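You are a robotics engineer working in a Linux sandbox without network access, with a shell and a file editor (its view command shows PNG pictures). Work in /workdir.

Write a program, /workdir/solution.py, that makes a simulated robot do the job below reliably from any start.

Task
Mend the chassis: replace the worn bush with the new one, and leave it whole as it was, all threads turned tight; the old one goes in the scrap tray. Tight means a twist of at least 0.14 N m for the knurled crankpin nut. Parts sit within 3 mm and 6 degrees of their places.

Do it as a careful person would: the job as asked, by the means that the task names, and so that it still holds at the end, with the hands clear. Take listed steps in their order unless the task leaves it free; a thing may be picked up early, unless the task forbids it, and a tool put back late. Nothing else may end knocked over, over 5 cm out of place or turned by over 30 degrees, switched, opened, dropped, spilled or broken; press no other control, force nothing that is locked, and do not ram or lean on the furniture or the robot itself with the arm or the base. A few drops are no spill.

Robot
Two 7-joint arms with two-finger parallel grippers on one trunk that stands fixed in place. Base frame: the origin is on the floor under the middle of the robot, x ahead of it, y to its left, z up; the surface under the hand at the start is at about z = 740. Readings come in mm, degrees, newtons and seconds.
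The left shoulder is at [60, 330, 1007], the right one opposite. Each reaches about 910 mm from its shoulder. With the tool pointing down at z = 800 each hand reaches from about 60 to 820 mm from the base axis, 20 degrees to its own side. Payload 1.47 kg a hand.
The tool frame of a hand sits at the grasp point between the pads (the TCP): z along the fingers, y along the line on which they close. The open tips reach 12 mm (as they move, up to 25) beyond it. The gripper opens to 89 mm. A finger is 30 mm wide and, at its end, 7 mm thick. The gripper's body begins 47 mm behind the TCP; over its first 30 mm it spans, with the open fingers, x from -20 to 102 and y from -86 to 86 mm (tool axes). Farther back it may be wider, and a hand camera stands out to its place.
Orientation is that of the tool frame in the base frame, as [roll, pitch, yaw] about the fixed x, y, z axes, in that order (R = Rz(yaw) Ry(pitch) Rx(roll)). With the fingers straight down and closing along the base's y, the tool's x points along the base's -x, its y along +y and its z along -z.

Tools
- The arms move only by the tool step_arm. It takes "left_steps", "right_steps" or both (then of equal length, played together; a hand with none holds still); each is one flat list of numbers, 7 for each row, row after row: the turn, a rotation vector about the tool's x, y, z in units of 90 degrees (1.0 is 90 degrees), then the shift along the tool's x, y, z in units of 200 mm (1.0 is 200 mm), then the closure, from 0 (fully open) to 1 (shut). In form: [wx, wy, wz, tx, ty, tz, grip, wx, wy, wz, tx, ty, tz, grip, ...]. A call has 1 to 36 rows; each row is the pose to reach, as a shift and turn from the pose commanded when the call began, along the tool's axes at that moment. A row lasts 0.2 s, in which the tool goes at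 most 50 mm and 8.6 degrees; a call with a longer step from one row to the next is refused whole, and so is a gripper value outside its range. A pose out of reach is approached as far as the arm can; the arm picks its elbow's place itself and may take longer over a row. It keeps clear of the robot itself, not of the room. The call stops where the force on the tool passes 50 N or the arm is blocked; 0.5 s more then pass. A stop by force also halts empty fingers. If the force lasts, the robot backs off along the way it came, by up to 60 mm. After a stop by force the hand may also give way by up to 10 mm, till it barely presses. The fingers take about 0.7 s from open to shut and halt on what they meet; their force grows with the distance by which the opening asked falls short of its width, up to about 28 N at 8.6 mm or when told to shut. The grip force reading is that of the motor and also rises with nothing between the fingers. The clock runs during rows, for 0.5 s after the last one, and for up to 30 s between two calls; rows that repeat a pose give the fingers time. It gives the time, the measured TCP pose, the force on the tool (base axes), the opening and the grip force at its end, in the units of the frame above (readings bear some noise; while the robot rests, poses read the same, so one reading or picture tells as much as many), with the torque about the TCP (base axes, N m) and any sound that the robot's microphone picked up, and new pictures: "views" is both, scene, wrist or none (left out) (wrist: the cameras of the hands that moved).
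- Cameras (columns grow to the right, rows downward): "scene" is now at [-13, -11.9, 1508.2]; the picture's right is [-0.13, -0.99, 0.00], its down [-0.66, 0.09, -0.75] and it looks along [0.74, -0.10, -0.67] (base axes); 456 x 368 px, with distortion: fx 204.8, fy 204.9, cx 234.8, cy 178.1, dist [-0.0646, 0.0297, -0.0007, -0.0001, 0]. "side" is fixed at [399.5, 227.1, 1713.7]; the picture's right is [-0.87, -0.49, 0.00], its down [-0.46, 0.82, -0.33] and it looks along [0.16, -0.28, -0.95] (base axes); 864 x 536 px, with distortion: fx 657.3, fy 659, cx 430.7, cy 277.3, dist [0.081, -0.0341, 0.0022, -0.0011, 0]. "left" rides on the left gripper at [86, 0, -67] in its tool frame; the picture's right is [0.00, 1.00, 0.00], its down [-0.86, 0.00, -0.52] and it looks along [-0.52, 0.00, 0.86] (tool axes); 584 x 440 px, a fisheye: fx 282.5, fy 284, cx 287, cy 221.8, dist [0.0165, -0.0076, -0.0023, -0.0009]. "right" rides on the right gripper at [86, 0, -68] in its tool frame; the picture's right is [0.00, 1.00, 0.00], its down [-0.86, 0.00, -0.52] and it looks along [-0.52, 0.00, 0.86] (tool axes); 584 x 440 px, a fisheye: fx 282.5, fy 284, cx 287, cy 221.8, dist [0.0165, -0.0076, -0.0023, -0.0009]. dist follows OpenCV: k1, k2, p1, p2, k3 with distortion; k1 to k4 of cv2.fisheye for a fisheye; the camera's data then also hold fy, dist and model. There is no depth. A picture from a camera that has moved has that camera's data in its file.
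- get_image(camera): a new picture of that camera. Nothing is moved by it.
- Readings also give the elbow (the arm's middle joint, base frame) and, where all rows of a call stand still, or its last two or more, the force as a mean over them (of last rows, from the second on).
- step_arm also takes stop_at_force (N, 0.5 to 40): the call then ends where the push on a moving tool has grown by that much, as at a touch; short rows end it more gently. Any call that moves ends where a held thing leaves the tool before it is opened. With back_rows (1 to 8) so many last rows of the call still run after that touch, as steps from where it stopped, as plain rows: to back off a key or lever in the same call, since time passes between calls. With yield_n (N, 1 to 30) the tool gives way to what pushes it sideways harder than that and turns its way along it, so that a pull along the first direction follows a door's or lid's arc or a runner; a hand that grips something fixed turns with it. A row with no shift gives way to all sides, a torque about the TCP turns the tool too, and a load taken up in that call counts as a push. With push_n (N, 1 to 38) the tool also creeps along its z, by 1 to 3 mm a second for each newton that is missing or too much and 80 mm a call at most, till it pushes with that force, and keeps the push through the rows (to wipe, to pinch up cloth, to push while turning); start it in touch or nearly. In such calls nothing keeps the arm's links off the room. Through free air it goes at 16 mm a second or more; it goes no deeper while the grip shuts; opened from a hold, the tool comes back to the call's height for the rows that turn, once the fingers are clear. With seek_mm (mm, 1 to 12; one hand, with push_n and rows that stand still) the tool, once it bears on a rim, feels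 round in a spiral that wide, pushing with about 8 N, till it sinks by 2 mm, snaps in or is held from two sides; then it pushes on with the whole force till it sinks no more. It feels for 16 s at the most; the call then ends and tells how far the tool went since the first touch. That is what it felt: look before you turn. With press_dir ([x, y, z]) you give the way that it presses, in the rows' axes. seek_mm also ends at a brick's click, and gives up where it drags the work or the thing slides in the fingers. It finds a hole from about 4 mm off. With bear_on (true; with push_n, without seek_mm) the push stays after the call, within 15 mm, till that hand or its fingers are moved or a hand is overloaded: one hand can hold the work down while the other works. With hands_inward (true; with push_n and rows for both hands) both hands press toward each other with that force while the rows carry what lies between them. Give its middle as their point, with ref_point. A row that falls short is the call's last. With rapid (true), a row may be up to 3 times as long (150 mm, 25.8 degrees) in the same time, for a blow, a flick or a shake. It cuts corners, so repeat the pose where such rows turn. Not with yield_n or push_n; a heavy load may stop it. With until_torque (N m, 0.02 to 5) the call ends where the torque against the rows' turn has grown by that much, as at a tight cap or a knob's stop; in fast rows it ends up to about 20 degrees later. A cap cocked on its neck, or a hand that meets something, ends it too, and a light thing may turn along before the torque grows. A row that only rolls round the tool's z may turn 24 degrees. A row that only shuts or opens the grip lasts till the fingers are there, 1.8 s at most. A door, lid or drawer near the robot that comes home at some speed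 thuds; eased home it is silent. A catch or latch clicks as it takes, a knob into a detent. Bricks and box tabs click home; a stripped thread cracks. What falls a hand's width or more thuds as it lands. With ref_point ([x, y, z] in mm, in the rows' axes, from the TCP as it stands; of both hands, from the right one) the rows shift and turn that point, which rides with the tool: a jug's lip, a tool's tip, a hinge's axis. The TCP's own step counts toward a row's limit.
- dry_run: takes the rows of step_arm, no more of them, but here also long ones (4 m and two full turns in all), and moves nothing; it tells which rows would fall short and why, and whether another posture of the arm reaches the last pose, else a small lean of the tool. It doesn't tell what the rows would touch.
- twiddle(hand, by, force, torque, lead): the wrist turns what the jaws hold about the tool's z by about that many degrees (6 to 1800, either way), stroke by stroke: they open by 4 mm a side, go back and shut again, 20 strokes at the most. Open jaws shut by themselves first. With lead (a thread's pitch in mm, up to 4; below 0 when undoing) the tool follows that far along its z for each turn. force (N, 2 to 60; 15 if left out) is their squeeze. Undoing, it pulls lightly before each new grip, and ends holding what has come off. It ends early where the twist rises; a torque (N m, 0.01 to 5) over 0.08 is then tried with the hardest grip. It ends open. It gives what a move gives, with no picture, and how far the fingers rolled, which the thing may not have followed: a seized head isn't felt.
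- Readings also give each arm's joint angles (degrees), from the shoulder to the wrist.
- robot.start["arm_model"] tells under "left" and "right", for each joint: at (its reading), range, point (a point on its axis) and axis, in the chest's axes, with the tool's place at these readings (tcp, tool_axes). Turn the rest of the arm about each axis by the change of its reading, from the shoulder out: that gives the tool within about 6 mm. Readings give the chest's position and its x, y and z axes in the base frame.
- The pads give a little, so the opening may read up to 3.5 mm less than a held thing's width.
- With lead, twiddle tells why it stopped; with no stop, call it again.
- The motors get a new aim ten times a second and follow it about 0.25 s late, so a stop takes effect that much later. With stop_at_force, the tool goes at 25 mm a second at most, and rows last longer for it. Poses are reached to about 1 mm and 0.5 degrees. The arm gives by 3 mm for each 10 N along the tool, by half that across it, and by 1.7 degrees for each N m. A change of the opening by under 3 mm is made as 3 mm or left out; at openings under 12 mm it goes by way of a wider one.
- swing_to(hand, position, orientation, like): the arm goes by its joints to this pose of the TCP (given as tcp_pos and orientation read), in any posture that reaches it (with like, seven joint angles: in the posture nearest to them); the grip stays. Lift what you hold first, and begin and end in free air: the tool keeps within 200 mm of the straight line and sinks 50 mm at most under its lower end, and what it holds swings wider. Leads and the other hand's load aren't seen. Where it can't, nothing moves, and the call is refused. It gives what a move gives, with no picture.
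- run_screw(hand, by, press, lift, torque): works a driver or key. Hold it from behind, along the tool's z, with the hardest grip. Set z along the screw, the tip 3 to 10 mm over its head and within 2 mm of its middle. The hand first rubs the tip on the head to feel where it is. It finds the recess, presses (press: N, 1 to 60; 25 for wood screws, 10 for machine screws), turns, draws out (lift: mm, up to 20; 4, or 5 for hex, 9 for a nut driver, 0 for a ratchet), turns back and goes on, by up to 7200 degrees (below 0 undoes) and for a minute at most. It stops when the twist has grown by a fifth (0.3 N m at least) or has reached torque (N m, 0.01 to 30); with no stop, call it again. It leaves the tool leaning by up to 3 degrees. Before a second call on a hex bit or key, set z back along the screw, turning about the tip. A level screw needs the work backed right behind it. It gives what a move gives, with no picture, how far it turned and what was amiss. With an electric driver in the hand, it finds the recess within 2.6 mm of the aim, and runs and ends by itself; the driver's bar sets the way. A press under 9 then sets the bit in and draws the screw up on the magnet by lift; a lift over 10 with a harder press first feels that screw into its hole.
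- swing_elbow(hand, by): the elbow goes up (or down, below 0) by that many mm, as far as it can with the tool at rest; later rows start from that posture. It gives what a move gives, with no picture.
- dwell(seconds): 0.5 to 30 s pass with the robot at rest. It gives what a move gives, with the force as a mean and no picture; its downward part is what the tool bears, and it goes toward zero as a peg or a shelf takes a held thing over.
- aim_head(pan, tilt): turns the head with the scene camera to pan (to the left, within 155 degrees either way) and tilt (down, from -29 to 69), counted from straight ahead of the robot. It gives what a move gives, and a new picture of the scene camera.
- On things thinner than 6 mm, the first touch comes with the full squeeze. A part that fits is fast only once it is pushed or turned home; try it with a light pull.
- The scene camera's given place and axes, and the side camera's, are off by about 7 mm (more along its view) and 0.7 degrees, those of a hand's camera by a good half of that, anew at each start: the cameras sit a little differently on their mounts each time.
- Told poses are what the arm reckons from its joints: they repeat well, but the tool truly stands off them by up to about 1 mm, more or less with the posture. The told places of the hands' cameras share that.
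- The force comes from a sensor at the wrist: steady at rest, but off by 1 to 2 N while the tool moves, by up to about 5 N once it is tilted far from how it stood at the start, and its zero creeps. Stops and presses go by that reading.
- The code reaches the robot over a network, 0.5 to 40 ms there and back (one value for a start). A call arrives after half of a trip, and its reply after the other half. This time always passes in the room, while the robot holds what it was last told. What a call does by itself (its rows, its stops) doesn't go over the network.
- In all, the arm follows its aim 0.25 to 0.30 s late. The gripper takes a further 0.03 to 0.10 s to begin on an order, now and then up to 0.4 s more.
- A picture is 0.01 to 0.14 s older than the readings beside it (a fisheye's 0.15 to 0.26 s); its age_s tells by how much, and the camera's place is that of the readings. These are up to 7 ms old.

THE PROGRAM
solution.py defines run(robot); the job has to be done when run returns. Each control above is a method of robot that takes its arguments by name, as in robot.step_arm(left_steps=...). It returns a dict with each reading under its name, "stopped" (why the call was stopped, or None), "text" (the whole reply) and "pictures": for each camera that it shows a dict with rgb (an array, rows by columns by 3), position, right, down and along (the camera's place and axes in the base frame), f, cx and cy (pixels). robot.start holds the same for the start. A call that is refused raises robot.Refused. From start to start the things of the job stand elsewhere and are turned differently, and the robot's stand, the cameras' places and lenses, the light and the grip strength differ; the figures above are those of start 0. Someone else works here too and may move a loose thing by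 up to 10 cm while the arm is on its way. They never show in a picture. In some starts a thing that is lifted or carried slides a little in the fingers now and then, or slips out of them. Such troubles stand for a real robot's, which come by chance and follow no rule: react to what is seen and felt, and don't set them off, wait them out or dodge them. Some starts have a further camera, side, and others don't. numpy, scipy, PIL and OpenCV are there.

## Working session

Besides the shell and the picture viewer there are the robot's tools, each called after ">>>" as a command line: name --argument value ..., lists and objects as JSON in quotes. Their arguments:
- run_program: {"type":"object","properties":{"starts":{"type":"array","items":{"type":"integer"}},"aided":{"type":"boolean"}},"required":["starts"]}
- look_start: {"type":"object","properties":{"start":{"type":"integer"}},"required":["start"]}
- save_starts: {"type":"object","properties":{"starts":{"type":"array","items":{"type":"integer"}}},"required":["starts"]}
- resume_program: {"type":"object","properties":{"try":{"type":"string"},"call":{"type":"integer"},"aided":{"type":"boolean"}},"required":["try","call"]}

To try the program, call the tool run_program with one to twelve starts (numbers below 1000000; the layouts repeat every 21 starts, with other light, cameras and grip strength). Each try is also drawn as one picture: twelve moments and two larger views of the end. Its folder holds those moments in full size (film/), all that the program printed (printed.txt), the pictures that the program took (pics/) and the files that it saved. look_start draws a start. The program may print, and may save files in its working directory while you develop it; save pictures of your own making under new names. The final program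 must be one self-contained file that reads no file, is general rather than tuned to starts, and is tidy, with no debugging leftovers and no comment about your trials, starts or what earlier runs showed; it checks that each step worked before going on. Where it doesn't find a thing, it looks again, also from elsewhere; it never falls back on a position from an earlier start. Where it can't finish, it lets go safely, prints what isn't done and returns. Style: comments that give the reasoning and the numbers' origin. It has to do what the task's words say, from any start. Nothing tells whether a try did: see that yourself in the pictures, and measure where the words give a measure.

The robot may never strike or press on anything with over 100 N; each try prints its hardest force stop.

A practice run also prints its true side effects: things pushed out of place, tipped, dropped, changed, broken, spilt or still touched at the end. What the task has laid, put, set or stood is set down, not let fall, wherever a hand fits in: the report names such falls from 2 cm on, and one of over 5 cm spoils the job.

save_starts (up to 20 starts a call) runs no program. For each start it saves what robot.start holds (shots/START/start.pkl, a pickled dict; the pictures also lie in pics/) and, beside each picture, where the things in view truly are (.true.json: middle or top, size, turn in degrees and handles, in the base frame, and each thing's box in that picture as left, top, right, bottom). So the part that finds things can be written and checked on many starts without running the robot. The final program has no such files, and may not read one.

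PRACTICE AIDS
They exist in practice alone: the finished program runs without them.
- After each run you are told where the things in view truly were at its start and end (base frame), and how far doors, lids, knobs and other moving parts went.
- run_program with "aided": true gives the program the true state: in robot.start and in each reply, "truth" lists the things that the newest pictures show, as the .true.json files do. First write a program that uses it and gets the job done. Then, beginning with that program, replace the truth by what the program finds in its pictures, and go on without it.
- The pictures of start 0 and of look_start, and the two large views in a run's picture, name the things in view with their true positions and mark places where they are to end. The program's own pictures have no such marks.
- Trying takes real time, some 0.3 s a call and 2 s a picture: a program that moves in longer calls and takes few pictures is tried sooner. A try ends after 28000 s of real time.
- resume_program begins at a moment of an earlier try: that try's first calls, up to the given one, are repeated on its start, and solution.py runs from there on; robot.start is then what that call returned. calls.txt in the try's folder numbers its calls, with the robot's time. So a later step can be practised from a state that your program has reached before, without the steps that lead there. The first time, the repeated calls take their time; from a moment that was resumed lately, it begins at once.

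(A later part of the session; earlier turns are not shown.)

```bash
cd /workdir && ls && cat build.sh && wc -l src/*.py && cat src/a_head.py src/b_view.py
```

```text
__pycache__
build.sh
crop.py
debug.py
dev.py
e1.py
e2.py
e3.py
e4.py
e5.py
e6.py
e7.py
e8.py
e9.py
final.py
lg.sh
lib.py
lk.py
mk.sh
pics
runs
sheet.py
shots
solution.py
src
src_old
src_v1
start0
summ.py
t1.py
t2.py
t3.py
t4.py
t5.py
t6.py
t7.py
t8.py
t9.py
vis0.py
x1.py
#!/bin/bash
cd /workdir; cat src/[a-z]_*.py > final.py
if [ "$1" = final ]; then cp final.py solution.py; else cat final.py debug.py $1 > solution.py; fi
python -m py_compile solution.py && wc -l final.py
   86 src/a_head.py
  249 src/b_view.py
  103 src/c_things.py
  190 src/d_arm.py
  440 src/e_job.py
 1068 total
"""Mend the chassis: swap the worn crankpin bush for the new one.

The work follows the leaflet, first backwards and then forwards: both nuts off,
rod off, worn bush off and into the scrap tray, new bush on, rod on, both nuts
on and tight.  Lengths are in mm, angles in degrees, all in the base frame.

The fits catch a part that is at most 1.5 mm off, and the hand cameras are
mounted some 4 mm off, so each hand first calibrates its camera on the chassis.
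Every loose part is looked for afresh just before it is taken, and is measured
in the fingers just before it is fitted, since it may have been moved or have
slid.
"""
import itertools
import math
from collections import namedtuple

import cv2
import numpy as np
from scipy.optimize import least_squares
from scipy.spatial.transform import Rotation

# The kit's sizes, measured in close views and by touch.  Heights count from the
# table's top, which the task gives.
TABLE = 740.0
WHEEL_TOP = TABLE + 53.0        # the wheels' faces
HUB_TOP = TABLE + 61.4
SEAT = TABLE + 61.0             # the crank boss, on which a bush rests
ROD_SEAT = TABLE + 65.0         # a bush's flange, on which the rod rests
SHOULDER = TABLE + 76.5         # the crankpin's end, against which a nut tightens
THREAD_TOP = TABLE + 84.0       # here an undone nut rests; the stud is plain above
STUD_TOP = TABLE + 88.5         # flush with a tight nut's top
TRAY_FLOOR = TABLE + 4.0
WHEELBASE = 200.0               # also the distance between the rod's eyes
THROW = 36.0                    # from a wheel's hub to its crankpin
GREEN_RADIUS = 65.4             # the painted centre of a wheel
PITCH = 1.25                    # an M8 thread

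# With the TCP at this height a held part clears the studs by 15 mm.
CARRY = STUD_TOP + 46.5
# The task asks for 0.14 N m, and the torque reading scatters by about 0.02.
TIGHT, TIGHT_ENOUGH = 0.22, 0.17


class Trouble(Exception):
    """A step did not work; the message says what was seen or felt."""


def wrap(angle):
    return (angle + 180.0) % 360.0 - 180.0


def heading(vector):
    return math.degrees(math.atan2(vector[1], vector[0]))


def unit(angle):
    return np.array([math.cos(math.radians(angle)), math.sin(math.radians(angle))])


def at(xy, z):
    return np.array([xy[0], xy[1], z], float)


def turned(angle):
    return Rotation.from_euler("z", angle, degrees=True).as_matrix()


def length(vectors):
    return np.linalg.norm(vectors, axis=-1)


def ramp(values, zero, one):
    return np.clip((values - zero) / (one - zero), 0.0, 1.0)


def grid(centre, half, step, z):
    """Points on a level plane, indexed [x, y]."""
    xs, ys = (c + np.arange(-round(h / step), round(h / step) + 1) * step
              for c, h in zip(centre, np.broadcast_to(half, 2)))
    return np.stack(np.broadcast_arrays(xs[:, None], ys[None, :], float(z)), -1)


def tip_reach(opening):
    """How far the fingertips reach beyond the TCP, as felt on the table."""
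    return float(np.interp(opening, [26, 34, 44, 60, 88.7], [25.0, 24.5, 23.7, 21.0, 12.0]))

# ---------------------------------------------------------------- pictures

class View:
    """A picture with its camera's geometry.

    mount is the camera's offset from its told pose (shift and rotation vector,
    camera axes).  hand is the TCP's position, axes and opening for a hand
    camera, so that what the gripper hides can be left out.
    """

    def __init__(self, picture, mount=np.zeros(6), hand=None):
        self.picture, self.hand = picture, hand
        self.remount(mount)
        rgb = cv2.GaussianBlur(picture["rgb"].astype(np.float32), (0, 0), 0.7)
        # Colours are taken relative to the bare table, which fills most of the
        # space before the robot; this removes the colour cast and the exposure.
        bare = grid((430.0, 50.0), (180.0, 400.0), 12.0, TABLE).reshape(-1, 3)
        seen = self.sample(rgb, self.project(bare))[self.shows(bare)]
        if len(seen) < 30:
            seen = rgb.reshape(-1, 3)
        self.colour = rgb / np.maximum(np.median(seen, axis=0), 20.0).astype(np.float32)
        self.slopes = {}

    def remount(self, mount):
        told = np.array([self.picture[name] for name in ("right", "down", "along")], float)
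        self.eye = np.array(self.picture["position"], float) + mount[:3] @ told
        self.axes = Rotation.from_rotvec(mount[3:], degrees=True).as_matrix().T @ told

    def project(self, points):
        """Pixels (column, row) of points, by OpenCV's two lens models."""
        lens = self.picture
        x, y, z = np.moveaxis((points - self.eye) @ self.axes.T, -1, 0)
        k = lens.get("dist", np.zeros(5))
        if lens.get("model") == "fisheye":
            r = np.hypot(x, y) + 1e-9
            t = np.arctan2(r, z)
            scale = t * np.polyval([k[3], k[2], k[1], k[0], 1.0], t * t) / r
            u, v = x * scale, y * scale
        else:
            x, y = x / np.maximum(z, 1.0), y / np.maximum(z, 1.0)
            r2 = np.minimum(x * x + y * y, 4.0)
            scale = np.polyval([k[4], k[1], k[0], 1.0], r2)
            u = x * scale + 2 * k[2] * x * y + k[3] * (r2 + 2 * x * x)
            v = y * scale + 2 * k[3] * x * y + k[2] * (r2 + 2 * y * y)
        return np.stack([lens["cx"] + lens["f"] * u,
                         lens["cy"] + lens.get("fy", lens["f"]) * v], -1)

    @staticmethod
    def sample(image, pixels):
        table = np.clip(pixels, -9, 9999).astype(np.float32)
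        table = table.reshape(-1, pixels.shape[-2], 2)
        values = cv2.remap(image, table, None, cv2.INTER_LINEAR)
        return values.reshape(pixels.shape[:-1] + image.shape[2:])

    def shows(self, points):
        """Which points lie in the picture, and not behind the camera's own gripper."""
        rows, columns = self.picture["rgb"].shape[:2]
        u, v = np.moveaxis(self.project(points), -1, 0)
        rays = points - self.eye
        # The fisheyes' image circle ends about 60 degrees off their axis.
        inside = ((u > 2) & (u < columns - 3) & (v > 2) & (v < rows - 3)
                  & (rays @ self.axes[2] > 0.52 * length(rays)))
        if self.hand is None:
            return inside
        # The fingers stand in a slab 16 mm to each side of the tool's y-z plane.
        # A ray gets through beyond the tips, between the pads below the palm, or
        # outside the fingers, which thicken into their links.
        tcp, axes, opening = self.hand
        eye, rays = (self.eye - tcp) @ axes, rays @ axes
        run = np.maximum(-rays[..., 0], 1e-6)
        enters, leaves = (eye[0] - 16.0) / run, np.minimum((eye[0] + 16.0) / run, 1.0)
        depth = eye[2] + enters * rays[..., 2]
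        behind = tip_reach(opening) - depth
        between = (np.abs(eye[1] + leaves * rays[..., 1]) < opening / 2) & (depth > -36.0)
        thickness = np.interp(behind, [0, 30, 40, 60], [10, 14, 26, 80])
        outside = np.abs(eye[1] + enters * rays[..., 1]) > opening / 2 + thickness
        return inside & ((enters > 1) | (behind < -1.0) | between | (outside & (behind < 60.0)))

    def slope(self, channel):
        """Column and row derivatives, side by side, of what shows an edge best."""
        if channel not in self.slopes:
            r, g, b = np.moveaxis(self.colour, -1, 0)
            # Steel and table are often equally bright, so hue counts threefold.
            layers = {"green": [3 * (g - r)], "light": [g],
                      "any": [np.sqrt(g + 0.02) * 1.6, 3 * (b - g) / np.sqrt(g + 0.3)]}[channel]
            self.slopes[channel] = np.dstack(
                [cv2.Sobel(layer, cv2.CV_32F, dx, 1 - dx, scale=1 / 8)
                 for dx in (1, 0) for layer in layers])
        return self.slopes[channel]

    def tint(self, colour, points):
        """How much each point looks like the named material, from 0 to 1."""
        r, g, b = np.moveaxis(self.sample(self.colour, self.project(points)), -1, 0)
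        # Shadows leave these two ratios within 0.01 of the table's zero.  Blue
        # is about 0.07 on steel and -0.16 on brass; red is about 0.39 on the
        # tray and -0.26 on the wheels.
        red, blue = (r - g) / (r + g + 0.02), (b - g) / (b + g + 0.02)
        unpainted = ramp(np.abs(red), 0.2, 0.12)
        return self.shows(points) * {
            "steel": ramp(blue, 0.02, 0.045) * unpainted,
            "brass": ramp(blue, -0.04, -0.09) * unpainted,
            "dark": ramp(g, 0.5, 0.33) * unpainted,
            "red": ramp(red, 0.12, 0.25),
            "green": ramp(red, -0.07, -0.15)}[colour]


# ---------------------------------------------------------------- outlines
# An outline is an array of rows (point, tangent) in a part's own frame, whose
# origin is the middle of the part's underside.  Tangents run anticlockwise.

def ring(radius, z, towards=0.0, arc=360.0, x=0.0, spacing=2.0):
    count = max(16, int(math.radians(arc) * radius / spacing))
    a = np.radians(towards + arc * ((np.arange(count) + 0.5) / count - 0.5))
    return np.stack([x + radius * np.cos(a), radius * np.sin(a), z + 0 * a,
                     -np.sin(a), np.cos(a), 0 * a], -1)


def nut_outline(near):
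    """near is the direction of the camera: only that side's lower edge shows."""
    return np.vstack([ring(12.7, 11.8, near + 180, 200), ring(12.5, 12.0, near, 140, spacing=4),
                      ring(13.0, 0.5, near, 160), ring(4.2, 12.0, spacing=1.0)])


def bush_outline(near):
    return np.vstack([ring(21.8, 3.8, near + 180, 200), ring(22.0, 0.3, near, 160),
                      ring(9.8, 13.8, near + 180, 180), ring(7.6, 13.8, spacing=1.5)])


def rod_outline(_near):
    x = np.arange(-70.0, 71.0, 7.0)
    sides = [np.stack(np.broadcast_arrays(x, y, 9.8, 1.0, 0.0, 0.0), -1) for y in (-7.9, 7.9)]
    ends = [part for x, outward in ((-100.0, 180.0), (100.0, 0.0))
            for part in (ring(17.9, 9.8, outward, 250, x, 3.0), ring(10.8, 10.0, x=x))]
    return np.vstack(sides + ends)


def edge_scores(view, outline, origins, axes, channel):
    """How well the picture bears out the outline (0 to 1) at each of many poses."""
    points = origins[:, None, :] + outline[:, :3] @ np.swapaxes(axes, 1, 2)
    middle = len(origins) // 2
    keep = view.shows(points[middle])
    if keep.sum() < 12:
        return np.zeros(len(origins))
    points = points[:, keep]
    pixels = view.project(points)
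    along = view.project(points[middle] + 0.1 * outline[keep, 3:] @ axes[middle].T) - pixels[middle]
    tu, tv = (along / (length(along)[:, None] + 1e-9)).T[..., None]
    if channel == "groove":
        # A dark line: brighter a pixel and a half to either side.
        light, aside = view.colour[..., 1].copy(), 1.6 * np.hstack([tv, -tu])
        sides = np.minimum(view.sample(light, pixels + aside), view.sample(light, pixels - aside))
        strength = (sides - view.sample(light, pixels)) / (sides + 0.2) / 2
    else:
        du, dv = np.split(view.sample(view.slope(channel.strip("-")), pixels), 2, axis=-1)
        inward = du * tv - dv * tu
        if channel == "any":
            # Edges that run across the outline belong to something else.
            strength = length(inward) - 0.7 * length(du * tu + dv * tv)
        else:
            strength = inward[..., 0] * (-1 if channel[0] == "-" else 1)
    # Saturating keeps one glint from outweighing a whole faint edge.
    strength = np.maximum(strength, 0)
    return (strength / (strength + 0.12)).mean(axis=1)


def search(score, guess, spans, steps, rounds=3):
    """The best parameters and their score, on a grid that is refined in rounds."""
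    best, spans, steps = (np.array(a, float) for a in (guess, spans, steps))
    for _ in range(rounds):
        ranges = [np.arange(-round(s / d), round(s / d) + 1) * d for s, d in zip(spans, steps)]
        trials = best + np.array(list(itertools.product(*ranges)))
        # Shuffled batches bound the memory; each has the guess in its middle,
        # where edge_scores takes the edges' directions and what is hidden.
        scores = np.concatenate([
            np.delete(score(np.insert(batch, (len(batch) + 1) // 2, best, axis=0)),
                      (len(batch) + 1) // 2)
            for batch in np.array_split(trials, len(trials) // 1500 + 1)])
        best = trials[np.argmax(scores)]
        spans, steps = np.minimum(spans, steps), steps / 3
    return best, float(scores.max())


def fit_level(view, outline, z, guess, spans, steps, channel="any"):
    """Fit (x, y, turn) of an outline that lies level at height z."""
    def score(poses):
        origins = np.column_stack([poses[:, :2], np.full(len(poses), z)])
        return edge_scores(view, outline, origins, turned(poses[:, 2:]), channel)
    return search(score, guess, spans, steps)



def adjust(views, mount, hub, inward):
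    """Fit a camera's mount and a wheel's place to its views; returns (mount, hub, pin).

    inward is the heading from this wheel to the other.  The marks are each
    wheel's green disc, its bare hub, and the dark groove around its stud.
    The unknowns are the mount (6), hub (2), inward, and the crank (2).
    """
    shapes = 2 * [(ring(GREEN_RADIUS, 0.0, spacing=4.0), "green"), (ring(11.1, 0.0), "-green"),
                  (ring(3.85, 0.0, spacing=0.7), "groove")]

    def marks(guess):
        hubs = guess[6:8], guess[6:8] + WHEELBASE * unit(guess[8])
        return [mark for xy in hubs
                for mark in (at(xy, WHEEL_TOP), at(xy, HUB_TOP), at(xy + guess[9:], STUD_TOP))]

    def scores(view, index, centres):
        outline, channel = shapes[index]
        return edge_scores(view, outline, centres, np.tile(np.eye(3), (len(centres), 1, 1)), channel)

    def misses(guess, sightings):
        for view in views:
            view.remount(guess[:6])
        centres = marks(guess)
        return np.array([view.project(centres[index]) - pixel for view, index, pixel in sightings])

    def refine(guess, span, used):
        sightings = []
        for view, index in itertools.product(views, used):
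            # A disc's height is left free, as the camera's own may still be off.
            spans = (span, span, span if index % 3 == 0 else 0.0)
            centre, best = search(lambda centres: scores(view, index, centres), marks(guess)[index],
                                  spans, (span / 7, span / 7, span / 4))
            if best > 0.25 and view.shows(centre):
                sightings.append((view, index, view.project(centre)))
        if len(sightings) < len(views):
            raise Trouble("the wheels do not show in the close views")
        # Weak ties hold the mount near its told pose, and all else near the guess.
        fit = least_squares(lambda trial: np.concatenate([
            misses(trial, sightings).ravel(), trial[:3] / 20, trial[3:6] / 2, (trial - guess)[6:] / 50]),
            guess, loss="soft_l1", f_scale=0.5).x
        agree = length(misses(fit, sightings)) < 1.5
        return fit, sum(good and index == 2 for good, (_, index, _) in zip(agree, sightings))

    # The large marks come first; then the groove is sought all round the hub.
    guess = np.concatenate([mount, hub, [inward, 0.0, 0.0]])
    for view in views:
        view.remount(mount)
    for span, used in ((18.0, (0, 3)), (5.0, (0, 1, 3, 4))):
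        guess, _ = refine(guess, span, used)
    cranks = np.array([(THROW + more) * unit(angle) for angle in range(360) for more in (-1.5, -0.7, 0, 0.7, 1.5)])
    centres = np.column_stack([guess[6:8] + cranks, np.full(len(cranks), STUD_TOP)])
    guess[9:] = cranks[np.argmax(sum(scores(view, 2, centres) for view in views))]
    for span in (3.0, 1.5):
        guess, grooves = refine(guess, span, range(6))
    if grooves < 4:
        raise Trouble("the views of the crankpin do not agree")
    return guess[:6], guess[6:8], guess[6:8] + guess[9:]
```

```bash
cd /workdir && cat src/c_things.py src/d_arm.py
```

```text
# ---------------------------------------------------------------- things

class Thing:
    """Something that stands at xy, turned by turn, with its underside at z.

    Its shape is a list of upright boxes with rounded corners, each given as
    (x, half length, half width, rounding, height) in the thing's own frame.
    """

    def __init__(self, name, colour, boxes):
        self.name, self.colour, self.boxes = name, colour, np.array(boxes, float)
        self.xy, self.turn, self.z, self.on_pin = None, 0.0, TABLE, False
        self.height = self.boxes[:, 4].max()
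        self.radius = (np.abs(self.boxes[:, 0]) + length(self.boxes[:, 1:3]) + self.boxes[:, 3]).max()
        self.round = not self.boxes[:, :3].any()

    def own_gap(self, points):
        """Level distance of points (own frame) from the boxes as high as they are."""
        gaps = []
        for x, half_length, half_width, rounding, height in self.boxes:
            beyond = np.abs(points[..., :2] - [x, 0.0]) - [half_length, half_width]
            gap = length(np.maximum(beyond, 0)) + np.minimum(beyond.max(axis=-1), 0) - rounding
            gaps.append(np.where(points[..., 2] <= height, gap, 999.0))
        return np.min(gaps, axis=0)

    def gap(self, points):
        return self.own_gap((points - at(self.xy, self.z)) @ turned(self.turn))

    def hides(self, view, points):
        """Which of these points lie within the thing or behind it."""
        rays = view.eye - points
        rises = [np.maximum(z - points[..., 2:], 0) / rays[..., 2:]
                 for z in np.linspace(TABLE, self.z + self.height - 1, 5)]
        return np.min([self.gap(points + rise * rays) for rise in rises], axis=0) < 3.0

    def match(self, view, points, tint):
        """The best (share, xy, turn) of the thing's plan in a grid of tints.

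        share is the part of the plan that has the tint, less that of a band
        around it.  Of two like things the one nearer the last known place wins.
        """
        step = points[1, 0, 0] - points[0, 0, 0]
        plan = grid((0.0, 0.0), self.radius + 12.0, step, 0.0)
        distance = 0.0 if self.xy is None else length(points[..., :2] - self.xy)
        found = []
        for turn in [0.0] if self.round else self.turn + np.arange(-90.0, 90.0, 4.0):
            gap = self.own_gap(plan @ turned(turn))
            inside, band = gap < 0, (gap > 4) & (gap < 12)
            shares = cv2.filter2D(tint, -1, inside / inside.sum() - band / band.sum(),
                                  borderType=cv2.BORDER_CONSTANT)
            cell = np.unravel_index(np.argmax(shares - distance / 1500.0), shares.shape)
            found.append((float(shares[cell]), points[cell][:2], turn))
        return max(found, key=lambda each: each[0])


# width is what the fingers close on.  grasp is the TCP's height over the part's
# underside: shut fingertips reach 25 mm, and stay 2 mm over the table or flange.
Kind = namedtuple("Kind", "boxes outline width grasp seat")
NUT = Kind([(0, 0, 0, 13, 12)], nut_outline, 26.0, 27.0, SHOULDER)
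BUSH = Kind([(0, 0, 0, 22, 4), (0, 0, 0, 10, 14)], bush_outline, 20.0, 31.0, SEAT)
ROD = Kind([(0, 100, 8, 0, 10), (-100, 0, 0, 18, 10), (100, 0, 0, 18, 10)],
           rod_outline, 16.0, 27.0, ROD_SEAT)
WHEELS = [(x, 0, 0, GREEN_RADIUS, 53) for x in (-100, 100)]
# Wheels with their flanges, the frame, and the blocks that it lies on.
CHASSIS = [(-100, 0, 0, 80, 55), (100, 0, 0, 80, 55), (0, 200, 42, 0, 37), (0, 187, 64, 0, 22)]
TRAY = [(0, 65, 50, 0, 28)]


class Part(Thing):
    """A thing that the hands move.  home is its place on the chassis."""

    def __init__(self, name, colour, kind):
        super().__init__(name, colour, kind.boxes)
        self.kind = kind
        self.home, self.home_turn, self.arm = None, 0.0, None

    def seat(self):
        self.xy, self.turn, self.z = self.home, self.home_turn, self.kind.seat
        self.on_pin = True

    def outline(self, view):
        return self.kind.outline(heading(view.eye[:2] - self.xy) - self.turn)

    def measure(self, view, span):
        """Correct xy and turn by the outline, within span; returns its score."""
        swing = 0.0 if self.round else span / 2
        pose, score = fit_level(view, self.outline(view), self.z, [*self.xy, self.turn],
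                                (span, span, swing), (0.8, 0.8, 0.6))
        self.xy, self.turn = pose[:2], pose[2]
        return score

    def height_on_pin(self, view):
        """(height over its seat, score) of the part, if it is on its pin."""
        outline = self.kind.outline(heading(view.eye[:2] - self.home) - self.home_turn)

        def score(poses):
            axes = np.broadcast_to(turned(self.home_turn), (len(poses), 3, 3))
            return edge_scores(view, outline, at(self.home, self.kind.seat) + poses, axes, "any")
        # A part has half a millimetre of play, and the pin's place is that sure.
        pose, best = search(score, (0, 0, 6), (0.6, 0.6, 9), (0.6, 0.6, 0.7), rounds=2)
        return pose[2], best


# ---------------------------------------------------------------- arms

class Arm:
    """An arm that works with its fingers straight down.

    Yaw is 0 with the camera toward the robot, and grows anticlockwise as seen
    from above.  It is not wrapped, since the last joint has end stops.
    """

    FULL_OPENING = 88.7
    CAMERA = np.array([86.0, 0.0, -67.5])       # in the tool frame, from the task

    def __init__(self, robot, name):
        self.robot, self.name, self.reply = robot, name, robot.start
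        self.side = 1 if name == "left" else -1
        self.shoulder = np.array([60.0, 330.0 * self.side])
        self.closure, self.mount, self.resting = 0.0, np.zeros(6), False
        # The part in the fingers, and the TCP's height over its underside.
        self.load, self.grasp = None, 0.0

    def read(self, what):
        return np.array(self.reply[f"{self.name}_{what}"], float)

    @property
    def tcp(self):
        return self.read("tcp_pos")

    @property
    def axes(self):
        return Rotation.from_euler("xyz", self.read("orientation"), degrees=True).as_matrix()

    @property
    def opening(self):
        return float(self.read("width"))

    @property
    def yaw(self):
        rough = self.yaw_at(self.tcp, self.read("joint angles")[6] + 180.0)
        return rough + wrap(self.read("orientation")[2] - 180.0 - rough)

    def yaw_at(self, xy, wind=35.0):
        """The yaw at xy with the last joint wound this far from its lower stop.

        The elbow's place shifts that by up to 30 degrees, so 35 to 305 is safe.
        """
        return heading(np.subtract(xy[:2], self.shoulder)) + self.side * wind

    def yaws_along(self, xy, turn):
        """The yaws at xy that close the fingers across this heading, least wound first."""
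        wind = 35.0 + self.side * (turn - self.yaw_at(xy)) % 180.0
        return [self.yaw_at(xy, each) for each in (wind, wind + 180.0) if each <= 305.0]

    def spare_reach(self, xy, z=CARRY):
        # By the arm's model the wrist is at most 648 mm from the shoulder, and
        # 247 over and 76 behind the TCP; 20 mm keep the elbow from locking.
        return 56.0 + math.sqrt(648.0 ** 2 - (z - 760.0) ** 2) - length(xy - self.shoulder)

    def toward(self, xy, z):
        """The nearest place to xy that the hand reaches at height z."""
        return at(xy + min(self.spare_reach(xy, z), 0.0) * unit(heading(xy - self.shoulder)), z)

    def order(self, control, **arguments):
        """Call one of the robot's controls; returns why it stopped, if it did."""
        try:
            self.reply = control(**arguments)
        except self.robot.Refused as refusal:
            raise Trouble(f"a move was refused: {refusal}") from None
        self.resting = False
        if self.load and self.opening < self.load.kind.width - 6.0:
            part, self.load = self.load, None
            part.xy, part.z, part.on_pin = self.tcp[:2], TABLE, False
            raise Trouble(f"the {part.name} slipped from the fingers")
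        return self.reply["stopped"]

    def play(self, rows, views="none", **options):
        """Run rows of (turn, shift, closure)."""
        steps = [float(value) for turn, shift, closure in rows
                 for value in (*np.divide(turn, 90.0), *np.divide(shift, 200.0), closure)]
        self.closure = rows[-1][2]
        return self.order(self.robot.step_arm, **{self.name + "_steps": steps}, views=views, **options)

    def still(self, rows=1, **options):
        return self.play([(np.zeros(3), np.zeros(3), self.closure)] * rows, **options)

    def go(self, place, yaw=None):
        """Move through free air.

        Rows count from the commanded pose; reckoning them from the measured one
        takes out the arm's standing error.
        """
        yaw = self.yaw if yaw is None else yaw
        # A plain roll may be three times as fast as one on the way.
        if abs(yaw - self.yaw) > 70.0:
            self.roll(yaw - self.yaw + self.yaw_at(self.tcp) - self.yaw_at(place))
        turn = yaw - self.yaw
        upright = Rotation.from_matrix(self.axes.T @ turned(self.yaw) @ np.diag([-1.0, 1.0, -1.0]))
        shift = self.axes.T @ (place - self.tcp)
        count = max(1, math.ceil(length(shift) / 40.0), math.ceil(abs(turn) / 8.0))
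        stopped = self.play([
            ((upright * Rotation.from_euler("z", -turn * share, degrees=True)).as_rotvec(degrees=True),
             shift * share, self.closure) for share in np.arange(1, count + 1) / count])
        if stopped or length(self.tcp - place) > 8.0:
            raise Trouble(f"the {self.name} hand fell short of {place.round()}: {stopped or 'out of reach'}")

    def roll_rows(self, turn, rise, closure):
        count = max(1, math.ceil(abs(turn) / 23.0))
        return [((0, 0, -wrap(turn * share)), (0, 0, -rise * share), closure)
                for share in np.arange(1, count + 1) / count]

    def roll(self, turn, rise=0.0, hold=0, **options):
        rows = self.roll_rows(turn, rise, self.closure)
        return self.play(rows + rows[-1:] * hold, **options)

    def roll_range(self):
        """The yaws between which the wrist can roll here, 15 short of its stops."""
        middle = self.yaw - self.side * self.read("joint angles")[6]
        return middle - 160.0, middle + 160.0

    def open(self, opening=FULL_OPENING):
        self.load, self.closure = None, max(1.0 - opening / self.FULL_OPENING, 0.0)
        self.still()

    def shut(self):
        self.closure = 1.0
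        self.still()

    def regrip(self, turn, opening):
        """Let go, roll by turn, and shut again once the wrist has come to rest."""
        closure = 1.0 - opening / self.FULL_OPENING
        rows = self.roll_rows(turn, 0.0, closure)
        self.play([(np.zeros(3), np.zeros(3), closure), *rows, rows[-1], (*rows[-1][:2], 1.0)])

    def feel_to(self, z, force=5.0, step=2.0):
        """Go straight up or down to z; True if something stops the hand first.

        A jolt can trip the stop as well, so only two stops at one height count.
        """
        stopped_at = math.inf
        for _ in range(5):
            shift = self.axes.T @ [0.0, 0.0, z - self.tcp[2]]
            count = min(36, math.ceil(length(shift) / step) + 1)
            if not self.play([(np.zeros(3), shift * share, self.closure)
                              for share in np.arange(1, count + 1) / count], stop_at_force=force):
                return False
            if abs(self.tcp[2] - stopped_at) < 1.0:
                break
            stopped_at = self.tcp[2]
        return True

    def look(self):
        """A view from the hand at rest; its picture is up to 0.26 s old."""
        self.still(views="wrist")
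        # The camera is placed by the TCP's reading, by which the hand is steered.
        picture = dict(self.reply["pictures"][self.name], position=self.tcp + self.axes @ self.CAMERA)
        return View(picture, self.mount, (self.tcp, self.axes, self.opening))

    def retire(self):
        """Go to the arm's own side, out of the other's way, with the elbow up.

        Rows may wind the shoulder up and swing the elbow out toward the wall.  A
        swing by the joints undoes that; it starts high, as it may sink by 50 mm.
        """
        if self.resting:
            return
        if self.tcp[2] < CARRY - 5.0:
            self.go(at(self.tcp, CARRY))
        if self.tcp[2] < 950.0:
            self.go(self.toward(self.tcp[:2], 960.0))
        rest = [570.0, 360.0 * self.side, 1020.0]
        # By the arm's model these joints reach it with the arm in an upright plane.
        stopped = self.order(self.robot.swing_to, hand=self.name, position=rest,
                             orientation=[180.0, 0.0, wrap(self.yaw_at(rest) + 180.0)],
                             like=[0.0, 6.0, 0.0, 100.0, 0.0, 73.0, -145.0])
        if stopped:
            raise Trouble(f"the {self.name} hand fell short of its rest: {stopped}")
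        self.resting = True


def gripper_points(opening):
    """Points (x, y, height over the TCP) on the gripper's underside at yaw 0.

    The body's size is the task's; the fingers flare from their tips up to it.
    The last points lie on the camera's line of sight to the fingertips.
    """
    fingers = [(x, side * (opening / 2 + flare), z) for x in (-17, 0, 17) for side in (-1, 1)
               for flare, z in ((0, -25), (9, -25), (20, 12), (35, 28))]
    body = grid((-41.0, 0.0), (61.0, 86.0), 12.2, 44.0).reshape(-1, 3)
    return np.vstack([fingers, body, np.linspace((-25, 0, -22), (-86, 0, 67), 8)])
```

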